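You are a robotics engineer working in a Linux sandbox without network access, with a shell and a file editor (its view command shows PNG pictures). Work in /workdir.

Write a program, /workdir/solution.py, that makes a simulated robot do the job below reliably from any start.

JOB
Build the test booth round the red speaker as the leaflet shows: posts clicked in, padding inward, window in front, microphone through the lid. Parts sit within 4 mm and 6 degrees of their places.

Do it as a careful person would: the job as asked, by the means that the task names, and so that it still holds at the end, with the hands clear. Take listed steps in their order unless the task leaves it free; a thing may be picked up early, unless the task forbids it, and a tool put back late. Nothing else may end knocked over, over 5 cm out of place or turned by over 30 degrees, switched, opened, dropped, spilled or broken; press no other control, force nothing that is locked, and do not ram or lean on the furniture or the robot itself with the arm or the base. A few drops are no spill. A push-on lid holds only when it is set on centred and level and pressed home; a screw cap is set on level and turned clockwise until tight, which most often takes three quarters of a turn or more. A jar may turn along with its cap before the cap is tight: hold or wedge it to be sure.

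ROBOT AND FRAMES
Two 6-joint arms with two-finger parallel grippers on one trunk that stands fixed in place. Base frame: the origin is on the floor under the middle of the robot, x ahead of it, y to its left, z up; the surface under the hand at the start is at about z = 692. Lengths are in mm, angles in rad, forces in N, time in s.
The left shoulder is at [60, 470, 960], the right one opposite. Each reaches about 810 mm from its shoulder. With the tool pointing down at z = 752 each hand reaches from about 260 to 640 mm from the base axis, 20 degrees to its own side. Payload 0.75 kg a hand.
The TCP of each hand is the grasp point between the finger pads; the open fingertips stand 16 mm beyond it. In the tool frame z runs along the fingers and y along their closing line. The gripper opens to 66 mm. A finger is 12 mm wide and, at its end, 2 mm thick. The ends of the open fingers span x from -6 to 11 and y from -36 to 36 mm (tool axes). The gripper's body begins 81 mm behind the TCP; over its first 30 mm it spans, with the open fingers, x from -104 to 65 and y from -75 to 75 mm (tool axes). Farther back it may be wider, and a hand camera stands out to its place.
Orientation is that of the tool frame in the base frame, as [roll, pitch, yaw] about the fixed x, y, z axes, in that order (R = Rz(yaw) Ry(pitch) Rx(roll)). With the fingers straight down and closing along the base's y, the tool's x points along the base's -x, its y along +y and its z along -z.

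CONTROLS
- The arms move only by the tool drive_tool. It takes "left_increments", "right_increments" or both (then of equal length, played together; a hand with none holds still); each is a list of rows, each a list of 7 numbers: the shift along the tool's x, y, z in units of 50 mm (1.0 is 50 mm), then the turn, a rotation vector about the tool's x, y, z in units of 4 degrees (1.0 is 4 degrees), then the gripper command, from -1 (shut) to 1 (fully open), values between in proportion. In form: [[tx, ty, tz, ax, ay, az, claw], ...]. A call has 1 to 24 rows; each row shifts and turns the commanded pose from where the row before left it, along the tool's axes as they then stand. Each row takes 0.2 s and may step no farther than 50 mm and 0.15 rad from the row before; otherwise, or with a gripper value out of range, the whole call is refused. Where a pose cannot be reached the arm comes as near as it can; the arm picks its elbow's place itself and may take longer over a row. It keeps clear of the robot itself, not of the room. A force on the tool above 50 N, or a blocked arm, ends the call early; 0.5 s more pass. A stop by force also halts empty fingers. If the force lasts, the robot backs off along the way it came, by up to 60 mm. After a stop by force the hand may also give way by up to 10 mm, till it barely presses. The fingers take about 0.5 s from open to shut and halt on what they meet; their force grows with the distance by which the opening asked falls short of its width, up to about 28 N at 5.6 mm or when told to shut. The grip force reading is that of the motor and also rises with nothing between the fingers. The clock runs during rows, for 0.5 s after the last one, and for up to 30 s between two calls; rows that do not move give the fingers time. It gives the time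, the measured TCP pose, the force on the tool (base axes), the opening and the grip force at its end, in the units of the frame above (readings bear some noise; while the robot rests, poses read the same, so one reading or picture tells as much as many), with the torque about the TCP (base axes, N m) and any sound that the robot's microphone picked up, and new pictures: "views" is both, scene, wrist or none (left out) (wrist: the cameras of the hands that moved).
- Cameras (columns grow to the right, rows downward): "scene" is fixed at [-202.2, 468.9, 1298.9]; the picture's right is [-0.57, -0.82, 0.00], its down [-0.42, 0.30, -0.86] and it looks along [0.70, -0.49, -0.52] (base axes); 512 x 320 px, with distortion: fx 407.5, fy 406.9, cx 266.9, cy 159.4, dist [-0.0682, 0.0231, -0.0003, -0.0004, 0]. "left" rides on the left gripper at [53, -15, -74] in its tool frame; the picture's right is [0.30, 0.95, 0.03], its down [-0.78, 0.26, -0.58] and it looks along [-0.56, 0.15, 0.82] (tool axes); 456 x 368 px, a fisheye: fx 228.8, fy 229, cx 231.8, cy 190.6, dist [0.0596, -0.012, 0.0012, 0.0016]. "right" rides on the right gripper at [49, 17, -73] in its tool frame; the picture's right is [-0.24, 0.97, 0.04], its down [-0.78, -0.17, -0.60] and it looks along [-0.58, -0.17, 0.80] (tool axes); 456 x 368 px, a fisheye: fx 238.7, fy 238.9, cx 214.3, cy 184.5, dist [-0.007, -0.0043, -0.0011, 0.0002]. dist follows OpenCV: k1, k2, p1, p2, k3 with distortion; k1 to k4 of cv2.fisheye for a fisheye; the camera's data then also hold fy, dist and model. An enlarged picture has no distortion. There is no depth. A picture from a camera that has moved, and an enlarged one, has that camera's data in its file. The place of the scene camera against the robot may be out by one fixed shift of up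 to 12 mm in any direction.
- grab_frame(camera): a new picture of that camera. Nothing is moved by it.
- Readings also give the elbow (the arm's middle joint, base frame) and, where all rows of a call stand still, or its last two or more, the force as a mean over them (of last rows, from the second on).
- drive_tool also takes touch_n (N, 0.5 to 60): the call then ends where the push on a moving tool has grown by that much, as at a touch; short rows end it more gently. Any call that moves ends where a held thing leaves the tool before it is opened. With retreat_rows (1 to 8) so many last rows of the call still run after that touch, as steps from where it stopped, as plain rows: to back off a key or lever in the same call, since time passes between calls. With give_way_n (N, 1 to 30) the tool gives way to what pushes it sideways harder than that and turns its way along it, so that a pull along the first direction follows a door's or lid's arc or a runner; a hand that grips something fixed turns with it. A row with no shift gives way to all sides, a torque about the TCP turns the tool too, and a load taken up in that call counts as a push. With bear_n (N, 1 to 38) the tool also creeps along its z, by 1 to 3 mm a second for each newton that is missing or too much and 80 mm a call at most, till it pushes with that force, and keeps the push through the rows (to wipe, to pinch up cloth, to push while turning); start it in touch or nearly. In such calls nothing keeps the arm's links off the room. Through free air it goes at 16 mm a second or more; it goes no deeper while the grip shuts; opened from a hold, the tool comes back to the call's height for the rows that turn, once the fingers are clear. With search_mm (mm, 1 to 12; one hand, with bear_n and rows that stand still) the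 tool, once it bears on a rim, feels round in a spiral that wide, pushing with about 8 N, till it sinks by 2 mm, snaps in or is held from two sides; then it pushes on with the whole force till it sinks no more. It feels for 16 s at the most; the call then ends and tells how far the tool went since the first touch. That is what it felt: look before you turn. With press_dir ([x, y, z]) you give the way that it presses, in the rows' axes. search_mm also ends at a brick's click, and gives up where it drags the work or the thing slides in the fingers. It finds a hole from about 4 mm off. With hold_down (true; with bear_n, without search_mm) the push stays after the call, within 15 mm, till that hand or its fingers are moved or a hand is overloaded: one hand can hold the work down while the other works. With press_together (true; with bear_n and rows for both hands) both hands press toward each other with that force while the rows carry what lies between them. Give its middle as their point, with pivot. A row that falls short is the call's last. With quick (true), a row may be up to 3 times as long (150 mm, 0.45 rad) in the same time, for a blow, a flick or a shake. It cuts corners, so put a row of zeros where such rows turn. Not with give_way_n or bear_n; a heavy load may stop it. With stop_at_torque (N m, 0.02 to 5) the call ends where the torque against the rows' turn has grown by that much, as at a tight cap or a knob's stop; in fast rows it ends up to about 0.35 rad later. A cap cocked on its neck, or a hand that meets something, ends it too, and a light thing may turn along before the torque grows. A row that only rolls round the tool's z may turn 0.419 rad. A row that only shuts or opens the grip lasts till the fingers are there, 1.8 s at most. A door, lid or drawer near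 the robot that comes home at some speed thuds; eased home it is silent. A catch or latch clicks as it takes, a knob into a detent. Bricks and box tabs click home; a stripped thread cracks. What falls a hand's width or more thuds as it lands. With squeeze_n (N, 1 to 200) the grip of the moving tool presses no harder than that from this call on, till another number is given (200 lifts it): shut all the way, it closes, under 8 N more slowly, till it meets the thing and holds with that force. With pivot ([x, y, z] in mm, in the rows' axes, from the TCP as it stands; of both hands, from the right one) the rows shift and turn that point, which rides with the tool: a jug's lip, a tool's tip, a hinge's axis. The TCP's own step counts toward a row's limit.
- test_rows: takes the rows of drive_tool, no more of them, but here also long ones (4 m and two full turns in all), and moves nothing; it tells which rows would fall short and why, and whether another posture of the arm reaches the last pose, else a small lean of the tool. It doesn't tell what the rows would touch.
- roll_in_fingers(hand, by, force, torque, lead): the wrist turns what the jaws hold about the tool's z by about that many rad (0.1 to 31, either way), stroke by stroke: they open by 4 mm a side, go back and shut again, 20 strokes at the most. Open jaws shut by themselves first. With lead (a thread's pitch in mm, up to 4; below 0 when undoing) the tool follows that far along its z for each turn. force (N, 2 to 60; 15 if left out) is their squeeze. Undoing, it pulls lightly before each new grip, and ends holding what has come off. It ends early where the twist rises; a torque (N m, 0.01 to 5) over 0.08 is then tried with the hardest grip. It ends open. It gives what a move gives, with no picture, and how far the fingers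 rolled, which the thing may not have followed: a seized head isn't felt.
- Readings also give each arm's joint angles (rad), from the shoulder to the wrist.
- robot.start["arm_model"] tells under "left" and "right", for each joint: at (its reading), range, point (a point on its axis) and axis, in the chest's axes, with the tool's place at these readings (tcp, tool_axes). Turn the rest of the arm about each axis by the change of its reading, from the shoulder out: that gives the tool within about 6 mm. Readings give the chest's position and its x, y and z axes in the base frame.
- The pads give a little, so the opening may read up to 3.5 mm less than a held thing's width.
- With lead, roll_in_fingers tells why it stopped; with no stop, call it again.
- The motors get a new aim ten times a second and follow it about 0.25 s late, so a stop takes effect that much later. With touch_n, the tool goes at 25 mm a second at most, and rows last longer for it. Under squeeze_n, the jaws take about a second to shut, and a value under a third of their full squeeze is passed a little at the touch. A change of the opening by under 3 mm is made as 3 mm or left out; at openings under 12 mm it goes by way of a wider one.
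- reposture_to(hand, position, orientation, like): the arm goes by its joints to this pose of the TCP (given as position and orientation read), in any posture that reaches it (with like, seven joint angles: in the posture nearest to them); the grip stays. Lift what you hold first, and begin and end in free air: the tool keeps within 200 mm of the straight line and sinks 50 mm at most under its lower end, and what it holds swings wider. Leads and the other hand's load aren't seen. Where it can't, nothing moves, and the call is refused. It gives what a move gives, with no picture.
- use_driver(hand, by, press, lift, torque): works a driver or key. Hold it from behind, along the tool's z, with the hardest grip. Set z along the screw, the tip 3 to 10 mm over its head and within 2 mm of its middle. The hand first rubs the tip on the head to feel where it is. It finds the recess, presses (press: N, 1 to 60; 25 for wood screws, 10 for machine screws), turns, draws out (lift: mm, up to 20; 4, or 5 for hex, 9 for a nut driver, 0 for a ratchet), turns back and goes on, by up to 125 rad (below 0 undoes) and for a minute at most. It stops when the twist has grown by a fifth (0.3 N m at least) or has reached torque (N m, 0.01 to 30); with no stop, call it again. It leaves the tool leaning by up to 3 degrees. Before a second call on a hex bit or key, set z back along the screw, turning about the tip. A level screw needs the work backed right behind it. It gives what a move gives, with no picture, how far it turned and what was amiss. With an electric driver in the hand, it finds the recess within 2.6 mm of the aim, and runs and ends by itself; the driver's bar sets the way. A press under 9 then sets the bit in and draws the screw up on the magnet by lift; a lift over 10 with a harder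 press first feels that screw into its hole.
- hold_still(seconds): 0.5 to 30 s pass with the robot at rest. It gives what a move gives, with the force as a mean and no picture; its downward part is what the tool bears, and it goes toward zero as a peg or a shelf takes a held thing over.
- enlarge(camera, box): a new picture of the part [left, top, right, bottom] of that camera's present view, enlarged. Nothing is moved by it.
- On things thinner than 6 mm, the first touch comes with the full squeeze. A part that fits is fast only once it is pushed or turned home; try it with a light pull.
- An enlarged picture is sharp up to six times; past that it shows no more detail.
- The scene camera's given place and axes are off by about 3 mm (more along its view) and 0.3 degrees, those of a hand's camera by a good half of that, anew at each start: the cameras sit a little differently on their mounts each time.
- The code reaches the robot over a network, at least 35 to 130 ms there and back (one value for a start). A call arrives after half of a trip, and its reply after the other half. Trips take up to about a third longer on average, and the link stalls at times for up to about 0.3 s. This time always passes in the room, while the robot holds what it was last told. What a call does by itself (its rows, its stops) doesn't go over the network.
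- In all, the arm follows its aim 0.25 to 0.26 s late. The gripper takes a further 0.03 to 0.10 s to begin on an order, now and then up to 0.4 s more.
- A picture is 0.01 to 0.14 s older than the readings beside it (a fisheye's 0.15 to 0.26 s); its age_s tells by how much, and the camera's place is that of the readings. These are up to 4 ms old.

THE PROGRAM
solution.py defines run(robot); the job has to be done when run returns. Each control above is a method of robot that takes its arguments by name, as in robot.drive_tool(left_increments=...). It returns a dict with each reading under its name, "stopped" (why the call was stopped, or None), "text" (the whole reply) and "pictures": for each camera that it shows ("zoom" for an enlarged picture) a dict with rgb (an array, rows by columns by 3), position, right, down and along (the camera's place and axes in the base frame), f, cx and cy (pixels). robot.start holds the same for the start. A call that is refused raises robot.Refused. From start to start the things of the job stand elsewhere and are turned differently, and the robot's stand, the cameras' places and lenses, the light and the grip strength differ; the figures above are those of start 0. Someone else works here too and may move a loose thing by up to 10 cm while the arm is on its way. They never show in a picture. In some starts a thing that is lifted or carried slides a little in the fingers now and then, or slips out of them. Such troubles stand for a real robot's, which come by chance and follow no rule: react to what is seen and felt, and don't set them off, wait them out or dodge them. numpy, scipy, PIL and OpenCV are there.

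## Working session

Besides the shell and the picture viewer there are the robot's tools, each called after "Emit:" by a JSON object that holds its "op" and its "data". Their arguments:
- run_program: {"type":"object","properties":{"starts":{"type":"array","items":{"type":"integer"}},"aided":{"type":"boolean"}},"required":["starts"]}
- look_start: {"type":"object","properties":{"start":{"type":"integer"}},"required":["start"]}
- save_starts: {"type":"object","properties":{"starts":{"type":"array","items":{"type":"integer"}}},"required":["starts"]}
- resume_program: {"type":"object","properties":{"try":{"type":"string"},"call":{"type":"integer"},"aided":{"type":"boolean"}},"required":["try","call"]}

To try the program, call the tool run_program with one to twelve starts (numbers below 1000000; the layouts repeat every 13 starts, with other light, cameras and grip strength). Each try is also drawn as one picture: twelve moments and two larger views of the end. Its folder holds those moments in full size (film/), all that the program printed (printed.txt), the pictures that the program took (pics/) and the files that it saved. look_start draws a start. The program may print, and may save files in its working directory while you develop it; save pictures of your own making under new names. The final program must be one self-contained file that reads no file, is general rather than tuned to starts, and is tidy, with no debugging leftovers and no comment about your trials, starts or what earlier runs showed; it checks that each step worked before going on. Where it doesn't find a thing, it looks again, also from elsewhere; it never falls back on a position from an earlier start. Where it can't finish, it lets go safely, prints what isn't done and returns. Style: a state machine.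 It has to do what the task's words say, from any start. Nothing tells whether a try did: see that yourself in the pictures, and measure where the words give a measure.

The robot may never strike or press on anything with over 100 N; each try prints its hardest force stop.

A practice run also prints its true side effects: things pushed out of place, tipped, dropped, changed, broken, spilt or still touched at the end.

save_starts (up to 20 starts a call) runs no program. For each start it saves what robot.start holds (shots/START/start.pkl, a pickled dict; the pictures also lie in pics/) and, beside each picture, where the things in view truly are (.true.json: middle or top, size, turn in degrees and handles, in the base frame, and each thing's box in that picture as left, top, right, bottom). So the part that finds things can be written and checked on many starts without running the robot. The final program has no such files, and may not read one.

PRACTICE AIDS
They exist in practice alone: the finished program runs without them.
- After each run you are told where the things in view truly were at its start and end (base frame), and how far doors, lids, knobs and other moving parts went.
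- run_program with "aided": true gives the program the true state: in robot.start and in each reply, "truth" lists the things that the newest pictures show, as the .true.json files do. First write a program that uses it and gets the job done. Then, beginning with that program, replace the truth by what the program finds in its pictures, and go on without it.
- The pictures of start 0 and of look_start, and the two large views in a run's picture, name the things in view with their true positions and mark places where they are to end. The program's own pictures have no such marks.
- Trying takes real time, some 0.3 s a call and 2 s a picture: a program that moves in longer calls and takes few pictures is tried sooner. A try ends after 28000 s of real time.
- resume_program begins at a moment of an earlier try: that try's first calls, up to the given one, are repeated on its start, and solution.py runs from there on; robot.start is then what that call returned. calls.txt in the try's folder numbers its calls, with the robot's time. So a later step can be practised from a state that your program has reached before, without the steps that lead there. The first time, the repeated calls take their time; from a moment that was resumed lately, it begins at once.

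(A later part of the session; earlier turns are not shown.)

```bash
cd /workdir && cat src/a_geom.py src/b_picture.py src/c_shapes.py src/d_belief.py
```

```text
import itertools
import math

import cv2
import numpy as np
from scipy.linalg import block_diag
from scipy.optimize import linear_sum_assignment
from scipy.sparse.csgraph import dijkstra
from scipy.spatial import ConvexHull
from scipy.spatial.distance import cdist
from scipy.spatial.transform import Rotation

X, Y, Z = np.eye(3)
DEG = math.pi / 180
GOLDEN = (1 + 5 ** 0.5) / 2
RANDOM = np.random.default_rng(0)


# ---------------------------------------------------------------- geometry

def rot(vector):
    return cv2.Rodrigues(np.asarray(vector, float))[0]


def rotvec(matrix):
    return Rotation.from_matrix(matrix).as_rotvec()


def pose(position=(0, 0, 0), axes=None):
    out = np.eye(4)
    out[:3, 3] = position
    if axes is not None:
        out[:3, :3] = axes
    return out


def upright(position, yaw):
    return pose(position, rot(Z * yaw))


def inv(frame):
    return pose(-frame[:3, :3].T @ frame[:3, 3], frame[:3, :3].T)


def apply(frame, points):
    return np.asarray(points, float) @ frame[:3, :3].T + frame[:3, 3]


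def shifted(frame, by):
    return pose(frame[:3, 3] + by, frame[:3, :3])


def unit(vector):
    vector = np.asarray(vector, float)
    return vector / np.maximum(np.linalg.norm(vector, axis=-1, keepdims=True), 1e-12)


def norm(vector):
    return float(np.linalg.norm(vector))


def wrap(angle, period=2 * math.pi):
    return (angle + period / 2) % period - period / 2


def yaw_of(frame):
    return math.atan2(frame[1, 0] - frame[0, 1], frame[0, 0] + frame[1, 1])


def tilt_of(frame):
    return math.acos(np.clip(frame[2, 2], -1, 1))


def between(a, b, share):
    turn = rotvec(a[:3, :3].T @ b[:3, :3])
    return pose(a[:3, 3] + share * (b[:3, 3] - a[:3, 3]), a[:3, :3] @ rot(turn * share))


def stride_between(a, b, lever):
    """The larger of the shift and of the turn at the end of a lever."""
    return max(norm(b[:3, 3] - a[:3, 3]), lever * norm(rotvec(a[:3, :3].T @ b[:3, :3])), 1e-6)


def tool_axes(heading, lean=0.0):
    """Fingers down, leaning by `lean` toward `heading`, closing level and across it."""
    return rot(Z * heading) @ rot(-Y * lean) @ np.diag([-1.0, 1.0, -1.0])


# ---------------------------------------------------------------- pictures

BLURS = (7.0, 4.7, 3.2, 2.2, 1.5, 1.0)


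class Picture:
    """A picture with its lens, the camera's place as it was read (`frame`) and as it is believed (`camera`)."""

    def __init__(self, data, camera=None):
        self.camera, self.known_slopes = camera, {}
        self.rgb = np.asarray(data["rgb"], np.float32)
        self.size = np.array(self.rgb.shape[1::-1])
        self.f = np.array([data["f"], data.get("fy", data["f"])], float)
        self.centre = np.array([data["cx"], data["cy"]], float) - 0.5
        self.fisheye = data.get("model") == "fisheye"
        self.dist = data.get("dist")
        u, _, vt = np.linalg.svd(np.array([data["right"], data["down"], data["along"]], float).T)
        self.frame = pose(data["position"], u @ vt)

    def project(self, points):
        """Pixels of points given in the camera's frame."""
        k = self.dist
        flat, depth = points[..., :2], points[..., 2:]
        if self.fisheye:
            radius = np.maximum(np.linalg.norm(flat, axis=-1, keepdims=True), 1e-9)
            angle = np.arctan2(radius, depth)
            a2 = np.minimum(angle, 1.4) ** 2
            flat = flat / radius * angle * (1 + a2 * (k[0] + a2 * (k[1] + a2 * (k[2] + a2 * k[3]))))
        else:
            flat = flat / np.maximum(depth, 1.0)
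        return flat * self.f + self.centre

    def inside(self, pixels, border=3):
        return np.all((pixels > border) & (pixels < self.size - 1 - border), axis=-1)

    def slopes(self, blur):
        """Change of log colour along columns and rows, scaled so that a sharp step gives its height."""
        if blur not in self.known_slopes:
            smooth = cv2.GaussianBlur(np.log(self.rgb + 12), (0, 0), blur)
            gain = 2.5 * math.hypot(blur, 0.9) / 8
            self.known_slopes[blur] = [cv2.Sobel(smooth, -1, *order, scale=gain) for order in ((1, 0), (0, 1))]
        return self.known_slopes[blur]


def sample(image, pixels, border=cv2.BORDER_REPLICATE):
    return cv2.remap(image, np.asarray(pixels, np.float32), None, cv2.INTER_LINEAR, borderMode=border)


# ---------------------------------------------------------------- shapes of the parts
# Proportions of the kit. Its true size is these times a width and a height factor found in the pictures.

BASE_HALF, BASE_HIGH, BASE_SIDE = 95.0, 24.1, 23.3
SOCKET_AT, SOCKET_HALF = 66.1, 7.4
POCKET_HALF, POCKET_DEEP = (45.9, 28.85), 5.0
BLOCK_HALF, BLOCK_HIGH = (44.8, 27.8), 14.8
SPEAKER_RADIUS, SPEAKER_HIGH = 24.8, 48.0
POST_HALF, POST_CORE, POST_SLOT, POST_HIGH = 9.9, 4.72, 3.26, 101.7
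PEG_HALF, PEG_LONG = 6.5, 13.0
WALL_HALF, WALL_THICK, WALL_HIGH = 59.6, 4.8, 100.0
PAD_HALF, PAD_THICK, PAD_FOOT, PAD_TOP = 48.0, 12.0, 24.0, 82.0
LID_HALF, LID_HIGH, COLLAR_RADIUS, COLLAR_TOP, BORE_RADIUS = 80.35, 10.9, 16.8, 35.0, 7.5
MIC_RADIUS, MIC_HIGH, STEM_RADIUS, STEM_LONG = 10.9, 96.2, 6.1, 46.2
CAP_RADIUS, CAP_FOOT = 9.0, 92.0
RACK_HALF, RACK_HIGH, RACK_FLOOR = (140.25, 120.2), 25.7, 3.6
RACK_ROW, POST_LINE, PANE_LINE = (-100.0, -34.0, 32.0, 98.0), -75.0, 50.0
BOARD_HIGH, HOLDER_RADIUS, HOLDER_HIGH = 7.0, 16.0, 28.3
LABEL_HALF = 60.0
LEAFLET_SQUARE, LEAFLET_HALF, LEAFLET_ASIDE, LEAFLET_FOOT, LEAFLET_TOP = 36.5, 225.0, 107.0, -43.0, 262.0

CORNERS = np.array([(-1, -1), (1, -1), (1, 1), (-1, 1)], float)

# How log colour changes from outside an edge to inside it; ANY takes every change.
ANY = (0.0, 0.0, 0.0)
DARK = (-0.45, -0.4, -0.3)
LIGHT = (0.4, 0.4, 0.35)
GREEN = (-1.0, 1.1, -0.15)
RED = (0.9, -0.8, -0.1)
ORANGE = (1.0, -0.3, -0.5)
WOOD = (0.8, 0.1, -1.0)


class Shape:
    """Edges to look for, convex solids that hide them and boxes to keep clear of. z is up."""

    def __init__(self):
        self.edges = []     # ends, normals of the two faces, their widths, tints as outline and as crease
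        self.drums = []     # radius, foot, top, tint
        self.solids = []    # corner points, plane normals, plane offsets
        self.boxes = []     # middle, half size
        self.low, self.high = np.full(3, np.inf), np.full(3, -np.inf)

    def bulk(self, half, foot, top, middle=(0, 0)):
        self.boxes.append((np.array([*middle, (foot + top) / 2]), np.array([*half * np.ones(2), (top - foot) / 2])))

    def corners(self):
        return np.array(list(itertools.product(*zip(self.low, self.high))))

    def ball(self):
        return (self.low + self.high) / 2, norm(self.high - self.low) / 2

    def span(self, points):
        self.low, self.high = np.min([self.low, *points], axis=0), np.max([self.high, *points], axis=0)

    def edge(self, a, b, first, second, widths, outline, crease):
        self.edges.append(np.concatenate([a, b, first, second, widths, outline, crease]).astype(float))
        self.span([a, b])

    def solid(self, points):
        points = np.asarray(points, float)
        planes = np.unique(ConvexHull(points).equations.round(6), axis=0)
        self.solids.append((points, planes[:, :3], -planes[:, 3]))
        self.span(points)

    def cuboid(self, low, high):
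        self.solid([(x, y, z) for x in (low[0], high[0]) for y in (low[1], high[1]) for z in (low[2], high[2])])

    def rim(self, outline, z, up, widths, tint, crease, hole=False):
        """Level edges round an anticlockwise outline, at its top (up = 1) or its foot (up = -1)."""
        for a, b in zip(outline, np.roll(outline, -1, 0)):
            side = unit([b[1] - a[1], a[0] - b[0], 0]) * (-1 if hole else 1)
            self.edge([*a, z], [*b, z], Z * up, side, widths, tint, crease)

    def prism(self, outline, foot, top, tint, crease=ANY, footed=True, across=20.0):
        """Edges of an upright prism on an anticlockwise outline."""
        outline = np.asarray(outline, float)
        self.rim(outline, top, 1, (across, top - foot), tint, crease)
        if footed:
            self.rim(outline, foot, -1, (across, top - foot), tint, crease)
        for before, here, after in zip(np.roll(outline, 1, 0), outline, np.roll(outline, -1, 0)):
            a, b = here - before, after - here
            if a[0] * b[1] - a[1] * b[0] > 0:
                self.edge([*here, foot], [*here, top], unit([a[1], -a[0], 0]), unit([b[1], -b[0], 0]),
                          (norm(a), norm(b)), tint, ANY)

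    def box(self, half, foot, top, tint, crease=ANY, footed=True):
        self.prism(CORNERS * half, foot, top, tint, crease, footed, 2 * min(half))
        self.cuboid((-half[0], -half[1], foot), (*half, top))
        self.bulk(half, foot, top)

    def drum(self, radius, foot, top, tint, crease=ANY, footed=True, topped=True):
        if topped:
            self.rim(circle(radius), top, 1, (radius, top - foot), tint, crease)
        if footed:
            self.rim(circle(radius), foot, -1, (radius, top - foot), tint, crease)
        self.drums.append((radius, foot, top, tint))
        self.solid([(*p, z) for p in circle(radius * 0.99, 12) for z in (foot, top)])
        self.bulk(0.9 * radius, foot, top)


def circle(radius, sides=24):
    angles = np.arange(sides) * 2 * math.pi / sides
    return np.stack([np.cos(angles), np.sin(angles)], 1) * radius * (1.006 if sides == 24 else 1)


def base_shape():
    """Origin in the middle of the top face, x along the pocket."""
    shape = Shape()
    shape.prism(CORNERS * BASE_HALF, -BASE_SIDE, 0, DARK, LIGHT)
    for corner in CORNERS:
        shape.rim(corner * SOCKET_AT + CORNERS * SOCKET_HALF, 0, 1, (20, 60), LIGHT, LIGHT, hole=True)
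    shape.rim(CORNERS * POCKET_HALF, 0, 1, (20, POCKET_DEEP), -np.array(ORANGE), LIGHT, hole=True)
    for sign in (-1, 1):
        shape.cuboid((sign * POCKET_HALF[0], -BASE_HALF, -BASE_HIGH), (sign * BASE_HALF, BASE_HALF, 0))
        shape.cuboid((-BASE_HALF, sign * POCKET_HALF[1], -BASE_HIGH), (BASE_HALF, sign * BASE_HALF, 0))
    shape.bulk(BASE_HALF, -BASE_HIGH, 0)
    return shape


def block_shape():
    shape = Shape()
    shape.box(BLOCK_HALF, 0, BLOCK_HIGH, ANY)
    return shape


def speaker_shape():
    shape = Shape()
    shape.drum(SPEAKER_RADIUS, 0, SPEAKER_HIGH, RED)
    return shape


def post_shape():
    """Origin at the shoulder above the peg."""
    shape = Shape()
    h, c, s = POST_HALF, POST_CORE, POST_SLOT
    quarter = np.array([(h, -s), (c, -s), (c, s), (h, s), (h, h)])
    shape.prism(np.concatenate([quarter @ rot(Z * k * math.pi / 2)[:2, :2].T for k in range(4)]),
                0, POST_HIGH, ANY, across=h - s)
    shape.cuboid((-c, -c, 0), (c, c, POST_HIGH))
    for corner in CORNERS:
        shape.cuboid((*corner * s, 0), (*corner * h, POST_HIGH))
    shape.bulk(h, 0, POST_HIGH)
    shape.box((PEG_HALF, PEG_HALF), -PEG_LONG, 0, ANY)
    return shape


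def pane_shape(padded):
    """Origin in the middle of the lower edge, x along it, the padding toward +y."""
    shape = Shape()
    half = (WALL_HALF, WALL_THICK / 2)
    if padded:
        shape.box(half, 0, WALL_HIGH, GREEN)
        shape.cuboid((-PAD_HALF - 1, half[1], PAD_FOOT - 1), (PAD_HALF + 1, half[1] + PAD_THICK + 1, PAD_TOP + 1))
        shape.bulk((PAD_HALF, PAD_THICK / 2), PAD_FOOT, PAD_TOP, (0, half[1] + PAD_THICK / 2))
    else:
        shape.prism(CORNERS * half, 0, WALL_HIGH, ANY, across=WALL_THICK)
        shape.bulk(half, 0, WALL_HIGH)
    return shape


def lid_shape():
    shape = Shape()
    shape.box((LID_HALF, LID_HALF), 0, LID_HIGH, GREEN, LIGHT)
    shape.drum(COLLAR_RADIUS, LID_HIGH, COLLAR_TOP, DARK)
    shape.rim(circle(BORE_RADIUS), COLLAR_TOP, 1, (9, 60), LIGHT, LIGHT, hole=True)
    return shape


def microphone_shape():
    """Origin at the tip of the stem."""
    shape = Shape()
    shape.drum(STEM_RADIUS, 0, STEM_LONG, ANY, topped=False)
    shape.drum(MIC_RADIUS, STEM_LONG, CAP_FOOT, ANY, topped=False)
    shape.rim(circle(MIC_RADIUS), CAP_FOOT, 1, (0.01, 60), ANY, ANY)
    shape.rim(circle(CAP_RADIUS), MIC_HIGH, 1, (CAP_RADIUS, 60), ANY, ANY)
    return shape


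def slab_shape(high):
    """The rack or the board: origin in the middle of the top face, x along the row of posts."""
    shape = Shape()
    shape.box(RACK_HALF, -high, 0, WOOD)
    return shape


def holder_shape():
    shape = Shape()
    shape.drum(HOLDER_RADIUS, 0, HOLDER_HIGH, ANY)
    shape.rim(circle(STEM_RADIUS + 0.8), HOLDER_HIGH, 1, (9, 60), LIGHT, LIGHT, hole=True)
    return shape


def leaflet_shape():
    """Origin in the middle of the dark square on the sheet, z up the sheet, x through it."""
    shape = Shape()
    for half, tint in ((LEAFLET_SQUARE, np.multiply(DARK, 0.1)), (0.83 * LEAFLET_SQUARE, np.multiply(GREEN, 0.3))):
        square = np.column_stack([np.zeros(4), CORNERS * half])
        for a, b in zip(square, np.roll(square, -1, 0)):
            shape.edge(a, b, -X, unit(X + (a + b) / 1000), (99, 0), tint, tint)
    shape.cuboid((1, LEAFLET_ASIDE - LEAFLET_HALF, LEAFLET_FOOT), (4, LEAFLET_ASIDE + LEAFLET_HALF, LEAFLET_TOP))
    shape.bulk((6, LEAFLET_HALF + 8), LEAFLET_FOOT + 6, LEAFLET_TOP, (2, LEAFLET_ASIDE))
    return shape


def hand_shape(opening):
    """What a hand may hide, in the tool frame."""
    shape = Shape()
    for sign in (-1, 1):
        shape.solid([(side * x, sign * (opening / 2 + y), z) for z, x, thick in ((18, 7.5, 4), (-45, 31, 22), (-58, 36, 23))
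                     for side in (-1, 1) for y in (-1, thick)])
        shape.cuboid((-25, sign * opening / 2, -58), (25, sign * (opening / 2 + 22), -81))
    shape.cuboid((-24, -77, -110), (26, 77, -80))
    shape.cuboid((-32, -38, -230), (32, 38, -110))
    shape.cuboid((-125, -30, -155), (-32, 30, -110))
    return shape


def hand_balls(opening, camera):
    """Balls (x, y, z, radius) that fill a hand, in the tool frame; those of the fingers come first."""
    finger = ((4.5, 2, 15, 3), (6, 3, 6, 4.5), (8.5, 4.5, -6, 6), (11, 6.5, -18, 8), (14, 8.5, -32, 10),
              (21, 10, -53, 13), (6, 10, -50, 12), (13, 10, -72, 14))
    balls = [(side * x, sign * (opening / 2 + y), z, r) for x, y, z, r in finger for side in (-1, 1) for sign in (-1, 1)]
    balls += [(0, y, -98, 25) for y in (-58, -30, 0, 30, 58)] + [(24, y, -106, 15) for y in (-55, -20, 20, 55)]
    balls += [(*camera + (7, 0, -9), 17), (0, 0, -138, 42), (0, 0, -185, 44), (-50, 0, -135, 20), (-95, 0, -133, 38)]
    return np.array(balls, float)


FINGER_BALLS = 32


# ---------------------------------------------------------------- what is known of the scene

class Belief:
    """All uncertain quantities, six numbers to each member, with one covariance (mm, degrees, percent)."""

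    def __init__(self):
        self.members, self.covariance = [], np.zeros((0, 0))
        self.size = Offsets(self, (5, 7, 0, 0, 0, 0))

    @property
    def scale(self):
        return 1 + self.size.local[[0, 0, 1]] / 100

    def add(self, member):
        self.members.append(member)
        self.covariance = block_diag(self.covariance, np.zeros((6, 6)))
        return slice(len(self.covariance) - 6, len(self.covariance))

    def saved(self):
        return [member.local for member in self.members], self.covariance.copy()

    def restore(self, saved):
        for member, local in zip(self.members, saved[0]):
            member.local = local
        self.covariance = np.pad(saved[1], (0, len(self.covariance) - len(saved[1])))


class Offsets:
    """Six uncertain numbers."""

    def __init__(self, belief, spread):
        self.belief, self.local = belief, np.zeros(6)
        self.rows = belief.add(self)
        self.doubt(spread)

    def nudged(self, start, change):
        return start + change

    def doubt(self, spread, afresh=False, about=None):
        """Adds a spread, taken along the axes of the frame `about` (as seen from this member) if one is given."""
        covariance = self.belief.covariance
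        if afresh:
            covariance[self.rows] = covariance[:, self.rows] = 0
        ways = np.diag(np.asarray(spread, float))
        if about is not None:
            ways = ways @ twists_of(about) / (1, 1, 1, DEG, DEG, DEG)
        covariance[self.rows, self.rows] += ways.T @ ways

    def spread(self):
        return np.sqrt(np.abs(np.diag(self.belief.covariance)[self.rows]))


class Node(Offsets):
    """An uncertain frame that may carry a shape. `local` is its place on its parent, counted from `seat`."""

    def __init__(self, belief, shape=None, parent=None, local=None, spread=(0,) * 6, seat=(0, 0, 0), scaled=True):
        super().__init__(belief, spread)
        self.shape, self.scaled = shape, scaled
        self.parent, self.seat = parent, np.asarray(seat, float)
        self.local = np.eye(4) if local is None else local

    @property
    def scale(self):
        return self.belief.scale if self.scaled else np.ones(3)

    def put(self, parent, local, spread, seat=(0, 0, 0), about=None):
        self.parent, self.local, self.seat = parent, local, np.asarray(seat, float)
        self.doubt(spread, True, about)

    def count_from(self, yaw):
        """Turns the frame about its z; what is known of its place stays."""
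        covariance, turn = self.belief.covariance, np.kron(np.eye(2), rot(Z * yaw))
        self.local = self.local @ upright((0, 0, 0), yaw)
        covariance[self.rows] = turn.T @ covariance[self.rows]
        covariance[:, self.rows] = covariance[:, self.rows] @ turn

    def nudged(self, start, change):
        return start @ pose(change[:3], rot(change[3:] * DEG))

    def world(self):
        own = shifted(self.local, self.seat * self.belief.scale)
        return own if self.parent is None else self.parent.world() @ own

    def at(self, point=(0, 0, 0)):
        """Where a point given in kit units lies in the base frame."""
        return apply(self.world(), np.asarray(point, float) * self.scale)

    def motions(self):
        """The members that this frame's place depends on, each with its six twists in the base frame."""
        return [(self, twists_of(self.world()))] + ([] if self.parent is None else self.parent.motions())


def twists_of(frame):
    """Rows of speed at the origin and spin: for 1 mm along, then 1 degree about, each axis of the frame."""
    axes = frame[:3, :3].T
    return np.block([[axes, np.zeros((3, 3))], [np.cross(frame[:3, 3], axes) * DEG, axes * DEG]])
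```

```bash
cd /workdir && cat src/e_fit.py src/f_chain.py
```

```text
# ---------------------------------------------------------------- fitting shapes to pictures

class Marks:
    """Points on the edges that one picture shows, each in the frame of its own part."""

    def __init__(self, picture, parts, screens, spacing):
        self.picture, self.parts = picture, parts
        to_camera = inv(picture.camera.world())
        rows = [np.zeros((0, 14))]
        for index, part in enumerate(parts):
            found = self._facing(part.shape, to_camera @ part.world(), part.scale, spacing)
            rows.append(np.column_stack([found, np.full(len(found), index)]))
        self.keep(np.concatenate(rows))
        points = self.in_camera()
        shown = (points[:, 2] > 20) & picture.inside(picture.project(points))
        self.in_view = shown.sum() / max(len(shown), 1)
        self.keep(self.rows[shown][~hidden(points[shown], to_camera, {*parts, *screens})])

    def keep(self, rows):
        self.rows = rows
        self.points, self.tangents, self.outward, self.tints = (rows[:, k:k + 3] for k in (0, 3, 6, 9))
        self.edge, self.owner = rows[:, 12].astype(int), rows[:, 13].astype(int)

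    def _facing(self, shape, to_camera, scale, spacing):
        eye = inv(to_camera)[:3, 3]
        edges = list(shape.edges)
        for radius, foot, top, tint in shape.drums:
            gap = math.hypot(eye[0], eye[1]) / scale[0]
            for sign in (-1, 1) if gap > 1.2 * radius else ():
                angle = math.atan2(eye[1], eye[0]) + sign * math.acos(radius / gap)
                out = np.array([math.cos(angle), math.sin(angle), 0])
                toward = unit(eye * (1, 1, 0) / scale[0] - out * radius)
                edges.append(np.concatenate([out * radius + Z * foot, out * radius + Z * top, toward,
                                             unit(out - 0.01 * toward), (99, 99), tint, tint]))
        edges = np.array(edges)
        a, b = edges[:, :3], edges[:, 3:6]
        focal = self.picture.f[0]
        sweep = np.linalg.norm(unit(a * scale - eye) - unit(b * scale - eye), axis=1) * focal
        taken = (sweep > 1.3) & (np.arange(len(edges)) % np.ceil(3.5 / (sweep + 0.01)) == 0)
        counts = (taken * np.clip(np.round(sweep / spacing), 1, 60)).astype(int)
        number = np.repeat(np.arange(len(edges)), counts)
        share = (np.arange(len(number)) - np.repeat(np.cumsum(counts) - counts, counts) + 0.5) / counts[number]
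        e = edges[number]
        points = e[:, :3] + share[:, None] * (e[:, 3:6] - e[:, :3])
        sight = eye - points * scale
        spread = focal / (sight ** 2).sum(1)
        first = (sight * e[:, 6:9]).sum(1) * e[:, 12] * spread
        second = (sight * e[:, 9:12]).sum(1) * e[:, 13] * spread
        crease = (first > 0) & (second > 0)
        clear = np.where(crease, np.minimum(first, second) > 3, np.maximum(first, second) > 0)
        outward = np.where((first > 0)[:, None], e[:, 9:12], e[:, 6:9])
        outward = np.where(crease[:, None], outward, outward + np.where(
            (np.maximum(first, second) < 20)[:, None], e[:, 6:9] + e[:, 9:12], 0))
        tints = np.where(crease[:, None], e[:, 17:20], e[:, 14:17])
        return np.column_stack([points, unit(e[:, 3:6] - e[:, :3]), outward, tints, number])[clear]

    def in_camera(self, offsets=0.0):
        to_camera = inv(self.picture.camera.world())
        points = self.points + offsets
        for index, part in enumerate(self.parts):
            own = self.owner == index
            points[..., own, :] = apply(to_camera @ part.world(), points[..., own, :] * part.scale)
        return points

    def in_picture(self):
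        """Pixels of the marks and the unit normals that point out of their edges."""
        nudges = 0.2 * np.array([0 * self.points, self.tangents, self.outward])
        pixels, along, out = self.picture.project(self.in_camera(nudges))
        normals = unit(along - pixels)[:, ::-1] * (1, -1)
        return pixels, normals * np.where(((out - pixels) * normals).sum(1) < 0, -1, 1)[:, None]

    def rates(self):
        """How the pixels change with each number of the belief."""
        camera, project = self.picture.camera, self.picture.project
        size, frame, points = camera.belief.size, camera.world(), self.in_camera()
        pixels = project(points)
        by_shift = (project(points + 0.01 * frame[:3, None, :3]) - pixels).transpose(1, 2, 0) * 100
        by_twist = np.concatenate([by_shift, np.cross(apply(frame, points)[:, None], by_shift)], -1)
        rates = np.zeros((len(points), 2, len(camera.belief.covariance)))
        for member, twists in camera.motions():
            rates[:, :, member.rows] -= by_twist @ twists.T
        for index, part in enumerate(self.parts):
            own = self.owner == index
            for member, twists in part.motions():
                rates[own, :, member.rows] += by_twist[own] @ twists.T
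        kept = size.local
        for k in (0, 1):
            size.local = kept + 0.01 * np.eye(6)[k]
            rates[:, :, size.rows.start + k] = (project(self.in_camera()) - pixels) * 100
        size.local = kept
        return rates


def hidden(points, to_camera, nodes):
    """Which points, given in a camera's frame, lie behind a solid of these nodes."""
    out = np.zeros(len(points), bool)
    for node in (node for node in nodes if node.shape.solids):
        to_node = inv(to_camera @ node.world())
        eye = to_node[:3, 3] / node.scale
        rays = apply(to_node, points) / node.scale - eye
        middle, radius = node.shape.ball()
        near = np.flatnonzero(np.linalg.norm(np.cross(unit(rays), middle - eye), axis=1) < radius)
        for _, normals, offsets in node.shape.solids if len(near) else ():
            speed = rays[near] @ normals.T
            speed[np.abs(speed) < 1e-9] = 1e-9
            reach = (offsets - 0.06 - normals @ eye) / speed
            enter = np.where(speed < 0, reach, 0).max(1, initial=0)
            leave = np.where(speed > 0, reach, 1).min(1, initial=1)
            out[near] |= enter < leave
    return out


def strength(steps, tints):
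    """0 to 1: how much colour steps (inside less outside) look like edges of these tints."""
    size = np.sqrt(np.einsum("...k,...k->...", steps, steps))
    signed = np.einsum("...k,...k->...", steps, tints)
    value = np.maximum(np.where(np.any(tints != 0, axis=-1), signed, 0.6 * size) - 0.02, 0)
    return value / (value + 0.12)


class Fit:
    """Changes the belief, within its spread, until the parts' edges lie on those in the pictures."""

    def __init__(self, pictures, parts, screens):
        self.pictures, self.parts, self.screens = pictures, list(parts), screens
        self.belief = self.parts[0].belief
        self.start = self.belief.saved()
        values, vectors = np.linalg.eigh(self.belief.covariance)
        self.basis = vectors[:, values > 1e-9] * np.sqrt(values[values > 1e-9])
        self.state = np.zeros(self.basis.shape[1])
        self.normal = np.eye(len(self.state))
        self.marks, self.agreed, self.owner = [], np.zeros(0, bool), np.zeros(0, int)

    def set(self, state):
        self.state = state
        change = self.basis @ state
        for member, start in zip(self.belief.members, self.start[0]):
            member.local = member.nudged(start, change[member.rows])

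    def accept(self):
        self.set(self.state)
        self.belief.covariance = self.basis @ np.linalg.solve(self.normal, self.basis.T)

    def _marks(self, spacing):
        return [m for m in (Marks(p, self.parts, self.screens, spacing) for p in self.pictures) if len(m.rows)]

    def _linear(self, marks):
        """Pixels, normals and the pixels' change with the state over all pictures, and each picture's rows."""
        pixels, normals = (np.concatenate(column) for column in zip(*(m.in_picture() for m in marks)))
        rates = np.concatenate([m.rates() for m in marks])
        ends = np.cumsum([0] + [len(m.rows) for m in marks])
        return (pixels, normals, (rates.reshape(2 * len(pixels), -1) @ self.basis).reshape(len(pixels), 2, -1),
                [slice(a, b) for a, b in zip(ends, ends[1:])])

    def search(self, tries=600):
        """Coarse match: draws states from the expected spread and narrows in on the best."""
        marks = self._marks(14)
        if not marks:
            return self
        total = sum(len(m.rows) for m in marks)
        for m in marks:
            m.keep(m.rows[RANDOM.permutation(len(m.rows))[:math.ceil(len(m.rows) * 130 / total)]])
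        pixels, normals, rates, spans = self._linear(marks)
        flat = rates.reshape(2 * len(pixels), -1)
        gains, ways = (a[..., -8:] for a in np.linalg.eigh(flat.T @ flat / len(pixels)))
        gains, rates, origin = np.sqrt(np.maximum(gains, 1e-9)), rates @ ways, self.state @ ways

        def merit(states, blur):
            places = pixels[:, None] + (rates @ states.T).transpose(0, 2, 1)
            score = sum(likeness(m.picture, blur, places[s], normals[s], m.tints) for m, s in zip(marks, spans))
            return score / len(pixels) - 0.004 * ((states + origin) ** 2 * np.minimum(gains / 3, 1)).sum(1)

        states = RANDOM.normal(size=(3 * tries, len(gains))) * np.where(gains > gains.max() / 8, 1.15, 0.4)
        states[0] = 0
        blur = min(BLURS, key=lambda b: abs(b - gains.max() / 5))
        for blur in BLURS[BLURS.index(blur):]:
            best = states[np.argsort(-merit(states, blur))[:tries // 30]]
            scatter = np.minimum(0.9 * blur / gains, 0.5) * RANDOM.uniform(0.2, 1.2, (tries, 1))
            states = np.concatenate([best, np.resize(best, scatter.shape) + RANDOM.normal(size=scatter.shape) * scatter])
        self.set(self.state + ways @ best[0])
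        return self

    def refine(self, reaches=(6, 3, 2)):
        """Fine match: least squares on the edge found beside each mark, with a shrinking reach in pixels."""
        for reach in reaches:
            self.marks = self._marks(7)
            if not self.marks:
                self.agreed, self.owner = self.agreed[:0], self.owner[:0]
                break
            pixels, normals, rates, spans = self._linear(self.marks)
            found = [edges_beside(m.picture, pixels[s], normals[s], m.tints, reach) for m, s in zip(self.marks, spans)]
            offsets, trust = (np.concatenate(column) for column in zip(*found))
            group = np.unique(np.concatenate([(k * 50 + m.owner) * 1000 + m.edge for k, m in enumerate(self.marks)]),
                              return_inverse=True)[1]
            rates = np.einsum("ni,nik->nk", normals, rates)
            step = np.zeros(len(self.state))
            for width in np.geomspace(reach, max(0.6, reach / 4), 5):
                weights = trust / (1 + ((offsets - rates @ step) / width) ** 2) ** 2
                weights = weights / (0.3 + 0.1 * np.bincount(group, weights)[group])
                self.normal = rates.T @ (rates * weights[:, None]) + np.eye(len(step))
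                step = np.linalg.solve(self.normal, rates.T @ (weights * offsets) - self.state)
            self.set(self.state + step)
            self.agreed = (np.abs(offsets - rates @ step) < 1.2) & (trust > 0.15)
            self.owner = np.concatenate([m.owner for m in self.marks])
        return self

    def match(self, part=None):
        """Share of the visible edges that the pictures confirm; low where few of them are in view."""
        agreed = self.agreed if part is None else self.agreed[self.owner == self.parts.index(part)]
        return agreed.sum() / max(len(agreed), 16)

    def merit(self):
        return (self.match() + self.match(self.parts[0])) / 2 - 0.002 * self.state @ self.state


def likeness(picture, blur, places, normals, tints):
    """For each trial (second axis of `places`), how many marks lie on a fitting edge of the blurred picture."""
    across, down = (sample(s, places, cv2.BORDER_CONSTANT) for s in picture.slopes(blur))
    nx, ny = normals.astype(np.float32).T[:, :, None, None]
    steps, along = -(across * nx + down * ny), across * ny - down * nx
    power = np.einsum("nck,nck->nc", steps, steps)
    aligned = power / (power + 3 * np.einsum("nck,nck->nc", along, along) + 1e-6)
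    return (strength(steps, tints[:, None].astype(np.float32)) * aligned).sum(0)


def edges_beside(picture, pixels, normals, tints, reach):
    """Distance along each normal to the likeliest edge, and that edge's strength."""
    span = np.arange(-reach - 3, reach + 3.1, 0.5)
    line = pixels[:, None] + span[None, :, None] * normals[:, None]
    along = (normals[:, ::-1] * (1, -1))[:, None]
    profile = sum(sample(picture.rgb, line + along * k) for k in (-2, -1, 0, 1, 2)) / 5
    logs = np.log(profile + 12)
    score = strength(1.25 * (logs[:, :-4] - logs[:, 4:]), tints[:, None])
    peak = (score[:, 4:-4] >= score[:, 3:-5]) & (score[:, 4:-4] >= score[:, 5:-3])
    score = score[:, 4:-4] * peak
    best = np.argmax(score * np.exp(-0.5 * (span[6:-6] / reach) ** 2), 1)
    rows = np.arange(len(pixels))[:, None]
    near = best[:, None] + 6 + np.arange(-4, 5)
    rise = profile[rows, near - 1] - profile[rows, near + 1]
    rise = np.einsum("nsk,nk->ns", rise, rise[:, 3:6].sum(1))
    rise = np.maximum(rise - 0.4 * rise[:, 3:6].max(1, keepdims=True), 0) + 1e-9
    return (rise * span[near]).sum(1) / rise.sum(1), score[rows[:, 0], best]


# ---------------------------------------------------------------- the arm's chain of joints

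def about_y(angle):
    c, s = math.cos(angle), math.sin(angle)
    return np.array([[c, 0, s], [0, 1, 0], [-s, 0, c]])


def about_z(angle):
    c, s = math.cos(angle), math.sin(angle)
    return np.array([[c, -s, 0], [s, c, 0], [0, 0, 1]])


class Chain:
    """Waist, shoulder, elbow and a three-joint wrist, with the same signs for both arms."""

    MOVING = [0, 1, 3, 4, 5, 6]

    def __init__(self, model, chest):
        point, axis = apply(chest, model["point"]), np.array(model["axis"]) @ chest[:3, :3].T
        tcp = apply(chest, model["tcp"])
        self.shoulder = point[1]
        upper, fore = point[3] - point[1], point[5] - point[3]
        self.upper, self.fore, self.hand = norm(upper), norm(fore), norm(tcp - point[5])
        self.signs = np.sign([axis[0, 2], 1, 1, axis[4] @ fore, 1, axis[6] @ (tcp - point[5])])
        at = self.joints(model["at"])
        self.crook = math.atan2(upper @ about_z(at[0])[:, 0], upper[2]) - at[1]
        self.low, self.high = np.sort(np.array(model["range"])[self.MOVING] * self.signs[:, None], axis=1).T

    def joints(self, reading):
        return np.array(reading)[self.MOVING] * self.signs

    def links(self, q):
        """Tool pose, and a point on each joint's axis with that axis."""
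        waist = about_z(q[0])
        elbow = self.shoulder + waist @ about_y(q[1] + self.crook)[:, 2] * self.upper
        forearm = waist @ about_y(q[1] + q[2])
        wrist = elbow + forearm[:, 2] * self.fore
        rolled = forearm @ about_z(q[3])
        axes = rolled @ about_y(q[4]) @ about_z(q[5])
        return (pose(wrist + axes[:, 2] * self.hand, axes),
                np.array([self.shoulder, self.shoulder, elbow, wrist, wrist, wrist]),
                np.array([Z, waist[:, 1], waist[:, 1], forearm[:, 2], rolled[:, 1], axes[:, 2]]))

    def tool(self, q):
        return self.links(q)[0]

    def rates(self, q):
        """For each joint, the tool's shift and turn per rad."""
        tool, points, axes = self.links(q)
        return np.hstack([np.cross(axes, tool[:3, 3] - points), axes])

    def solve(self, tool, near=None):
        """Joint angles for a tool pose, elbow up and wrist bent forward; None beyond the arm's length."""
        wrist = tool[:3, 3] - tool[:3, 2] * self.hand - self.shoulder
        gap = norm(wrist)
        bend = (gap ** 2 - self.upper ** 2 - self.fore ** 2) / (2 * self.upper * self.fore)
        if abs(bend) >= 1:
            return None
        bend = math.acos(bend)
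        waist = math.atan2(wrist[1], wrist[0])
        pitch = (math.atan2(math.hypot(wrist[0], wrist[1]), wrist[2])
                 - math.atan2(self.fore * math.sin(bend), self.upper + self.fore * math.cos(bend)))
        rest = (about_z(waist) @ about_y(pitch + bend)).T @ tool[:3, :3]
        q = np.array([waist, pitch - self.crook, bend + self.crook, math.atan2(rest[1, 2], rest[0, 2]),
                      math.acos(max(-1, min(1, rest[2, 2]))), math.atan2(rest[2, 1], -rest[2, 0])])
        return q if near is None else near + wrap(q - near)

    def room(self, q):
        """Angle left before a joint's end, a stretched elbow or a straight wrist; below 0 if there is none."""
        if q is None:
            return -1.0
        return min((q - self.low).min(), (self.high - q).min(), (q[2] - self.crook - 0.2) / 2, 2.7 - q[2], q[4] - 0.2)
```

```bash
cd /workdir && cat src/g_arm.py src/h_parts.py
```

```text
# ---------------------------------------------------------------- arms and cameras

OPEN = 66.0
STIFFNESS = np.array([80.0, 255.0, 230.0, 54.0, 95.0, 35.0]) * 1000     # N mm / rad


class Setback(Exception):
    """A step did not work out. `lost` is a thing that has to be looked for before the job goes on."""

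    def __init__(self, reason, lost=None):
        super().__init__(reason)
        self.lost = lost


class Hand(Node):
    """The true tool frame: it follows from the read joint angles and their hidden offsets."""

    def __init__(self, belief, chain):
        stand = Node(belief)
        stand.doubt((2.5, 2.5, 2.5, 0.15, 0.15, 0.15), about=pose((400, 0, 900)))
        super().__init__(belief, hand_shape(OPEN), stand, scaled=False)
        self.offsets = Offsets(belief, (1.4, 0.5, 0.6, 3.3, 1.3, 2.4))
        self.chain, self.read = chain, np.zeros(6)

    @property
    def joints(self):
        return self.read + self.offsets.local * DEG

    def world(self):
        return self.parent.world() @ self.chain.tool(self.joints) @ self.local

    def motions(self):
        _, points, axes = self.chain.links(self.joints)
        return [(self.offsets, np.hstack([np.cross(points, axes), axes]) * DEG)] + super().motions()


class Camera:
    """The camera on a hand."""

    def __init__(self, arm, belief):
        self.robot, self.name, self.arm = arm.robot, arm.side, arm
        self.lens = Picture(arm.robot.start["pictures"][arm.side])
        self.on_tool = inv(arm.reading) @ self.lens.frame
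        self.node = Node(belief, parent=arm.hand, local=self.on_tool, spread=(1.8, 1.8, 2.4, 0.18, 0.18, 0.18))

    def _picture(self, data):
        picture = Picture(data, self.node)
        self.arm.note_pose(picture.frame @ inv(self.on_tool))
        return picture

    def whole(self):
        return self._picture(self.robot.grab_frame(camera=self.name)["pictures"][self.name])

    def close_up(self, points, border=8):
        """An enlarged picture of the square that holds these points."""
        size = self.lens.size
        pixels = np.clip(self.lens.project(apply(inv(self.node.world()), points)), 0, size)
        low, high = pixels.min(0), pixels.max(0)
        half = np.clip((high - low).max() / 2 + border, size[0] / 12, size[1] / 2)
        middle = np.clip((low + high) / 2, half, size - half)
        box = [float(v) for v in (*(middle - half), *(middle + half))]
        return self._picture(self.robot.enlarge(camera=self.name, box=box)["pictures"]["zoom"])


class Lag:
    """Learns by how many degrees the joints trail their aim, from their weight and their friction."""

    # Rows: offset, droop per 500 mm of lever, drag against the way a joint moves, more drag per lever.
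    USUAL = np.array([[0, 0, 0, 0, 0, 0], [0, 0.86, 0.93, 2.2, 1.9, 0],
                      [0.27, 0.1, 0.19, 0.13, 0.12, 0.28], [0, 0.48, 0.43, 0.9, 0.3, 0]])
    SPREAD = 0.1 + 0.3 * USUAL
    DRIFT = np.array([[0.12, 0.15, 0.15, 0.3, 0.2, 0.2], [0] * 6, [0.02, 0.05, 0.05, 0.05, 0.04, 0.03], [0] * 6])

    def __init__(self, chain):
        self.chain, self.gains, self.covariance = chain, self.USUAL.ravel(), np.diag(self.SPREAD.ravel() ** 2)

    def _terms(self, joints, way):
        tool, points, axes = self.chain.links(joints)
        lever = np.cross(axes, tool[:3, 3] - 120 * tool[:3, 2] - points)[:, 2] / 500
        return np.hstack([np.diag(term) for term in (np.ones(6), lever, way, way * np.abs(lever))])

    def aim(self, joints, way):
        return joints + self._terms(joints, way) @ self.gains * DEG

    def forget(self, share):
        self.covariance = self.covariance + np.diag(self.DRIFT.ravel() ** 2) * share

    def learn(self, aim, joints, way, scatter):
        """Takes in where the joints that moved (way = 1 or -1) came to rest; the tool scatters by so many mm."""
        back = np.linalg.pinv(self.chain.rates(joints) * (DEG, DEG, DEG, 1, 1, 1)).T * np.repeat((scatter, 0.11), 3)
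        moved = np.abs(way) == 1
        terms, noise = self._terms(joints, way)[moved], back[moved] @ back[moved].T + 0.001 * np.eye(moved.sum())
        gain = self.covariance @ terms.T @ np.linalg.inv(terms @ self.covariance @ terms.T + noise)
        self.gains = self.gains + gain @ np.clip((aim - joints)[moved] / DEG - terms @ self.gains, -1.5, 1.5)
        self.covariance = self.covariance - gain @ terms @ self.covariance


class Arm:
    """Drives one arm by its joints, aiming ahead by their lag."""

    NEAR = 0.07 * DEG     # a joint this near to its goal is left to its friction

    def __init__(self, robot, side, belief):
        start = robot.start
        self.robot, self.side, self.other = robot, side, None
        self.chain = Chain(start["arm_model"][side], pose(start["chest position"], np.array(start["chest axes"]).T))
        self.hand, self.lag = Hand(belief, self.chain), Lag(self.chain)
        self.opening = self.width = OPEN
        self.load = self.grasp = None
        self.clicked = False
        self.note(start)
        self.camera, self.aim = Camera(self, belief), self.reading

    def note(self, reply):
        def value(name):
            return np.array(reply[f"{self.side}_{name}"], float)

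        self.reading = pose(value("position"), Rotation.from_euler("xyz", value("orientation")).as_matrix())
        self.force, before = value("force"), self.hand.read
        self.hand.read = self.chain.joints(value("joint angles"))
        self.note_pose(self.reading)
        if abs(value("width") - self.width) > 0.8:
            self.hand.shape = hand_shape(float(value("width")))
        self.width = float(value("width"))
        moved = np.abs(self.hand.read - before).max()
        if moved > 0.25:
            self.hand.put(self.hand.parent, np.eye(4), (0.35, 0.35, 0.35, 0.1, 0.1, 0.1))
        elif moved > 0.004:
            self.hand.doubt(np.array([1, 1, 1, 0.3, 0.3, 0.3]) * (0.1 + moved))

    def note_pose(self, reading):
        joints = self.chain.solve(reading, self.hand.read)
        if joints is not None:
            self.hand.read = joints

    def holds(self):
        return self.load is not None and self.grasp.fits(self.width, self.load.scale)

    def joints_for(self, tool, near=None):
        return self.chain.solve(inv(self.hand.parent.world()) @ tool, near)

    def room(self, joints):
        return -1.0 if joints is None else self.chain.room(joints - self.hand.offsets.local * DEG)

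    def tool_at(self, joints):
        return self.hand.parent.world() @ self.chain.tool(joints)

    def _goal(self, tool):
        joints = self.joints_for(tool @ inv(self.hand.local), self.hand.joints)
        if self.room(joints) < -0.06:
            raise Setback(f"the {self.side} arm does not reach")
        return joints - self.hand.offsets.local * DEG

    def _row(self, step):
        return np.round([*step[:3, 3] / 50, *rotvec(step[:3, :3]) / (4 * DEG), 2 * self.opening / OPEN - 1], 3).tolist()

    def _call(self, control, **arguments):
        reply = control(**arguments)
        self.note(reply)
        self.other.note(reply)
        self.clicked |= any(word in str(reply.get("heard")) for word in ("snap", "click"))
        if reply["stopped"]:
            self.aim = self.reading
            raise Setback(f"the {self.side} arm was stopped: {reply['stopped']}")

    def _drive(self, aims, **options):
        """Plays rows through these joint angles and comes to rest."""
        rows = []
        for joints in aims:
            start, end = self.aim, self.chain.tool(joints)
            count = math.ceil(stride_between(start, end, 330) / 47)
            for k in range(count):
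                rows.append(self._row(inv(self.aim) @ between(start, end, (k + 1) / count)))
                self.aim = self.aim @ pose(np.multiply(rows[-1][:3], 50), rot(np.multiply(rows[-1][3:6], 4 * DEG)))
        rows += [self._row(np.eye(4))] * (1 if rows else 2)
        for k in range(0, len(rows), 24):
            self._call(self.robot.drive_tool, **{self.side + "_increments": rows[k:k + 24]}, **options)

    def _set(self, aim):
        """Goes straight to these joint angles, which is more exact than rows are."""
        tool = self.chain.tool(aim)
        try:
            self._call(self.robot.reposture_to, hand=self.side, position=tool[:3, 3].tolist(),
                       orientation=Rotation.from_matrix(tool[:3, :3]).as_euler("xyz").tolist(),
                       like=np.insert(aim * self.chain.signs, 2, 0).tolist())
            self.aim = tool
        except self.robot.Refused:
            self._drive([aim])

    def relax(self):
        """Aims the arm at where it stands, so that it presses on nothing."""
        self._set(self.lag.aim(self.hand.read, np.zeros(6)))

    def follow(self, path):
        """Goes through free air along these joint angles."""
        aims, start, goal = [], self.hand.read, self.hand.read
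        way = np.zeros(6)
        for joints in path:
            before, goal = goal, joints - self.hand.offsets.local * DEG
            way = np.clip(way + (goal - before) / (3 * self.NEAR), -1, 1)
            aims.append(self.lag.aim(goal, way))
        self._drive(aims)
        if np.abs((goal - self.hand.read) * (2, 2, 1.5, 1, 1, 1)).max() > 7 * DEG:
            raise Setback(f"the {self.side} arm fell short")
        self.lag.forget(min(1, 2 * np.abs(goal - start).max()))
        self.lag.learn(aims[-1], self.hand.read, way, 1.3)

    def step(self, tool, free=True):
        """A short, exact move to this pose of the tool; `free` if nothing is touched on it."""
        goal, before = self._goal(tool), self.hand.read
        way = np.clip((goal - before) / self.NEAR, -1, 1)
        aim = self.lag.aim(goal, way)
        self._set(aim)
        if free:
            moved = self.hand.read - before
            stuck = np.abs(moved) < self.NEAR
            self.lag.forget(0.05 + np.abs(moved).max())
            self.lag.learn(aim + stuck * way * self.NEAR, self.hand.read,
                           np.where(np.abs(moved) > 3 * self.NEAR, np.sign(moved), way), 0.3)

    def glide(self, tool, stride=15.0, free=True):
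        """Steps straight to this pose of the tool."""
        start = self.hand.world()
        count = math.ceil(stride_between(start, tool, 150) / stride)
        for k in range(count):
            self.step(between(start, tool, (k + 1) / count), free)

    def press(self, tool, forces):
        """Holds this pose of the tool and pushes down with these forces, a row to each."""
        goal = self._goal(tool)
        rates = self.chain.rates(goal)
        way = np.clip(np.linalg.solve(rates.T, (0, 0, -2, 0, 0, 0)) / self.NEAR, -1, 1)
        self._drive([self.lag.aim(goal, way) - rates[:, 2] * force / STIFFNESS for force in forces])

    def grip(self, opening, **options):
        self.opening = float(np.clip(opening, 0, OPEN))
        self._drive([], **options)


def joint_line(chain, start, end, stride=36.0):
    """Joint angles from start to end, about `stride` mm of the tool apart, easing in and out."""
    points = np.array([chain.tool(start + share * (end - start))[:3, 3] for share in np.linspace(0, 1, 5)])
    length = np.linalg.norm(np.diff(points, axis=0), axis=1).sum()
    count = 1 + math.ceil(max(length / stride, np.abs(end - start).max() / (0.003 * stride)))
    speeds = np.minimum(np.minimum(np.arange(count), np.arange(count)[::-1]) + 0.7, 2)
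    return [start + share * (end - start) for share in np.cumsum(speeds) / speeds.sum()]


# ---------------------------------------------------------------- parts, their grasps and their places

FINGERTIP = 18.0     # how far the fingers reach past the TCP


class Grasp:
    """A pinch on `point` (kit units), with the fingertips `bite` mm past it."""

    def __init__(self, point, heading, lean, width, bite, cost=0.0):
        self.point, self.width, self.bite = np.array(point, float), width, bite
        self.axes, self.cost = tool_axes(heading * DEG, lean * DEG), cost

    def tool(self, scale):
        return pose(self.point * scale + self.axes[:, 2] * (self.bite - FINGERTIP), self.axes)

    def fits(self, opening, scale):
        """Whether the fingers, shut to this opening, have the part between them."""
        return opening > 1.2 and -4.5 < opening - self.width * scale[0] < 3


class Kind:
    """`turns`: how many ways round it looks the same. `rise`: lift that frees it at the start.
    `travel`: how far it slides into its place. `press`: the hardest push to get it home (N).
    `rests`: by how many degrees it may be tipped when it is left alone."""

    def __init__(self, name, shape, turns, grasps=(), rise=0, travel=0, press=0, rests=(0,)):
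        self.name, self.shape, self.grasps, self.rests = name, shape, grasps, rests
        self.rise, self.travel, self.press = rise, travel, press
        self.turns = [upright((0, 0, 0), 2 * math.pi * k / turns) for k in range(turns)]
        self.round = turns > 4
        balls = []
        for middle, half in shape.boxes:
            radius = min(half)
            spans = [np.linspace(radius - h, h - radius, math.ceil(h / max(radius, 9) - 0.1)) for h in half]
            balls += [(*middle + offset, 1.15 * radius) for offset in itertools.product(*spans)]
        self.balls = np.array(balls)


def pane_grasps(headings, strip):
    """Pinches on the strips along the upper and lower edges; the fingertips keep within `strip` of the edge."""
    grasps = []
    for heading, x, facing, lean in itertools.product(headings, (-42, -28, -14, 0, 14, 28, 42), (0, 180),
                                                      range(-80, 81, 10)):
        deep = strip - 7 * abs(math.sin(lean * DEG))
        if abs(lean) <= 50 or x * np.sign(lean) * (1 if heading == facing else -1) < -20:
            grasps.append(Grasp((x, 0, deep if facing else WALL_HIGH - deep), heading, facing + lean, WALL_THICK, 0,
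                                (x / 60) ** 2))
    return grasps


LEANS = range(-50, 61, 10)
BLOCK = Kind("sample block", block_shape(), 2, [
    Grasp((x, 0, 6.3 + 7 * abs(math.sin(lean * DEG))), 0, lean, 2 * BLOCK_HALF[1], 0, (x / 30) ** 2 + abs(lean) / 60)
    for x in (-24, -12, 0, 12, 24) for lean in LEANS], 25, POCKET_DEEP, 6)
SPEAKER = Kind("speaker", speaker_shape(), 24, [
    Grasp((0, 0, z), 0, lean, 2 * SPEAKER_RADIUS, 14, (z - 32) / 20) for z in (32, 42) for lean in LEANS], 25, 0, 2)
POST = Kind("post", post_shape(), 4, [
    Grasp((0, 0, z), 0, lean, 2 * POST_HALF, 15, abs(z - 72) / 100)
    for z in (14, 40, 72, 88) for lean in range(-170, 181, 10)], 30, PEG_LONG, 38, (0, 90))
WALL = Kind("padded wall", pane_shape(True), 1, pane_grasps((0, 180), 16.5), 38, POST_HIGH, 16)
WINDOW = Kind("window", pane_shape(False), 2, pane_grasps((0,), 28), 38, POST_HIGH, 16)
LID = Kind("lid", lid_shape(), 4, [
    Grasp((0, 0, 25), heading, lean, 2 * COLLAR_RADIUS, 9) for heading in range(0, 90, 15) for lean in LEANS], 25, 6, 16)
MICROPHONE = Kind("microphone", microphone_shape(), 24, [
    Grasp((0, 0, z), 0, lean, 2 * MIC_RADIUS, 15, abs(z - 70) / 100)
    for z in (56, 70, 84) for lean in range(-120, 121, 10)], 40, STEM_LONG, 14, (0, 90))
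BASE = Kind("base", base_shape(), 2)
RACK = Kind("rack", slab_shape(RACK_HIGH), 1)
BOARD = Kind("board", slab_shape(BOARD_HIGH), 2)
HOLDER = Kind("holder", holder_shape(), 24)
LEAFLET = Kind("leaflet", leaflet_shape(), 4, rests=(30,))
STANDS = BASE, RACK, BOARD


class Part(Node):
    """A thing of the kit. `origin` is the Place where it was first found."""

    def __init__(self, belief, kind, parent, local=None, spread=(0,) * 6, seat=(0, 0, 0)):
        super().__init__(belief, kind.shape, parent, local, spread, seat)
        self.kind, self.origin, self.pressed = kind, None, False

    def rise(self):
        """The lift that frees it from where it is."""
        in_booth = isinstance(self.parent, Part) and self.parent.kind is BASE
        return max(self.kind.rise, in_booth * self.kind.travel * self.scale[2] + 5)


class Place:
    """Where a part of this kind belongs on a stand."""

    def __init__(self, kind, stand, seat, local=np.eye(4)):
        self.kind, self.stand, self.seat, self.local = kind, stand, np.array(seat, float), local

    def world(self):
        return self.stand.world() @ shifted(self.local, self.seat * self.stand.scale)

    def error(self, part):
        """By how many mm and degrees the part is off."""
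        off = inv(self.world()) @ part.world()
        angle = tilt_of(off) if self.kind.round else min(norm(rotvec((off @ turn)[:3, :3])) for turn in self.kind.turns)
        return norm(off[:3, 3]), angle / DEG

    def holds(self, part):
        if part.kind is not self.kind or part.parent is not self.stand or (part.kind is POST and not part.pressed):
            return False
        shift, angle = self.error(part)
        return shift < 3.2 and angle < 4


def booth_places(base):
    """In the leaflet's order. The front is the base's -y side."""
    sides = [upright((0, 0, 0), k * math.pi / 2) for k in (1, 2, 3, 0)]
    return [Place(BLOCK, base, (0, 0, -POCKET_DEEP)),
            Place(SPEAKER, base, (0, 0, BLOCK_HIGH - POCKET_DEEP)),
            *(Place(POST, base, (*corner * SOCKET_AT, 0)) for corner in CORNERS),
            *(Place(kind, base, apply(side, -Y * SOCKET_AT), side) for kind, side in zip([WALL] * 3 + [WINDOW], sides)),
            Place(LID, base, (0, 0, POST_HIGH - LID.travel)),
            Place(MICROPHONE, base, (0, 0, POST_HIGH - LID.travel + COLLAR_TOP - STEM_LONG))]
```

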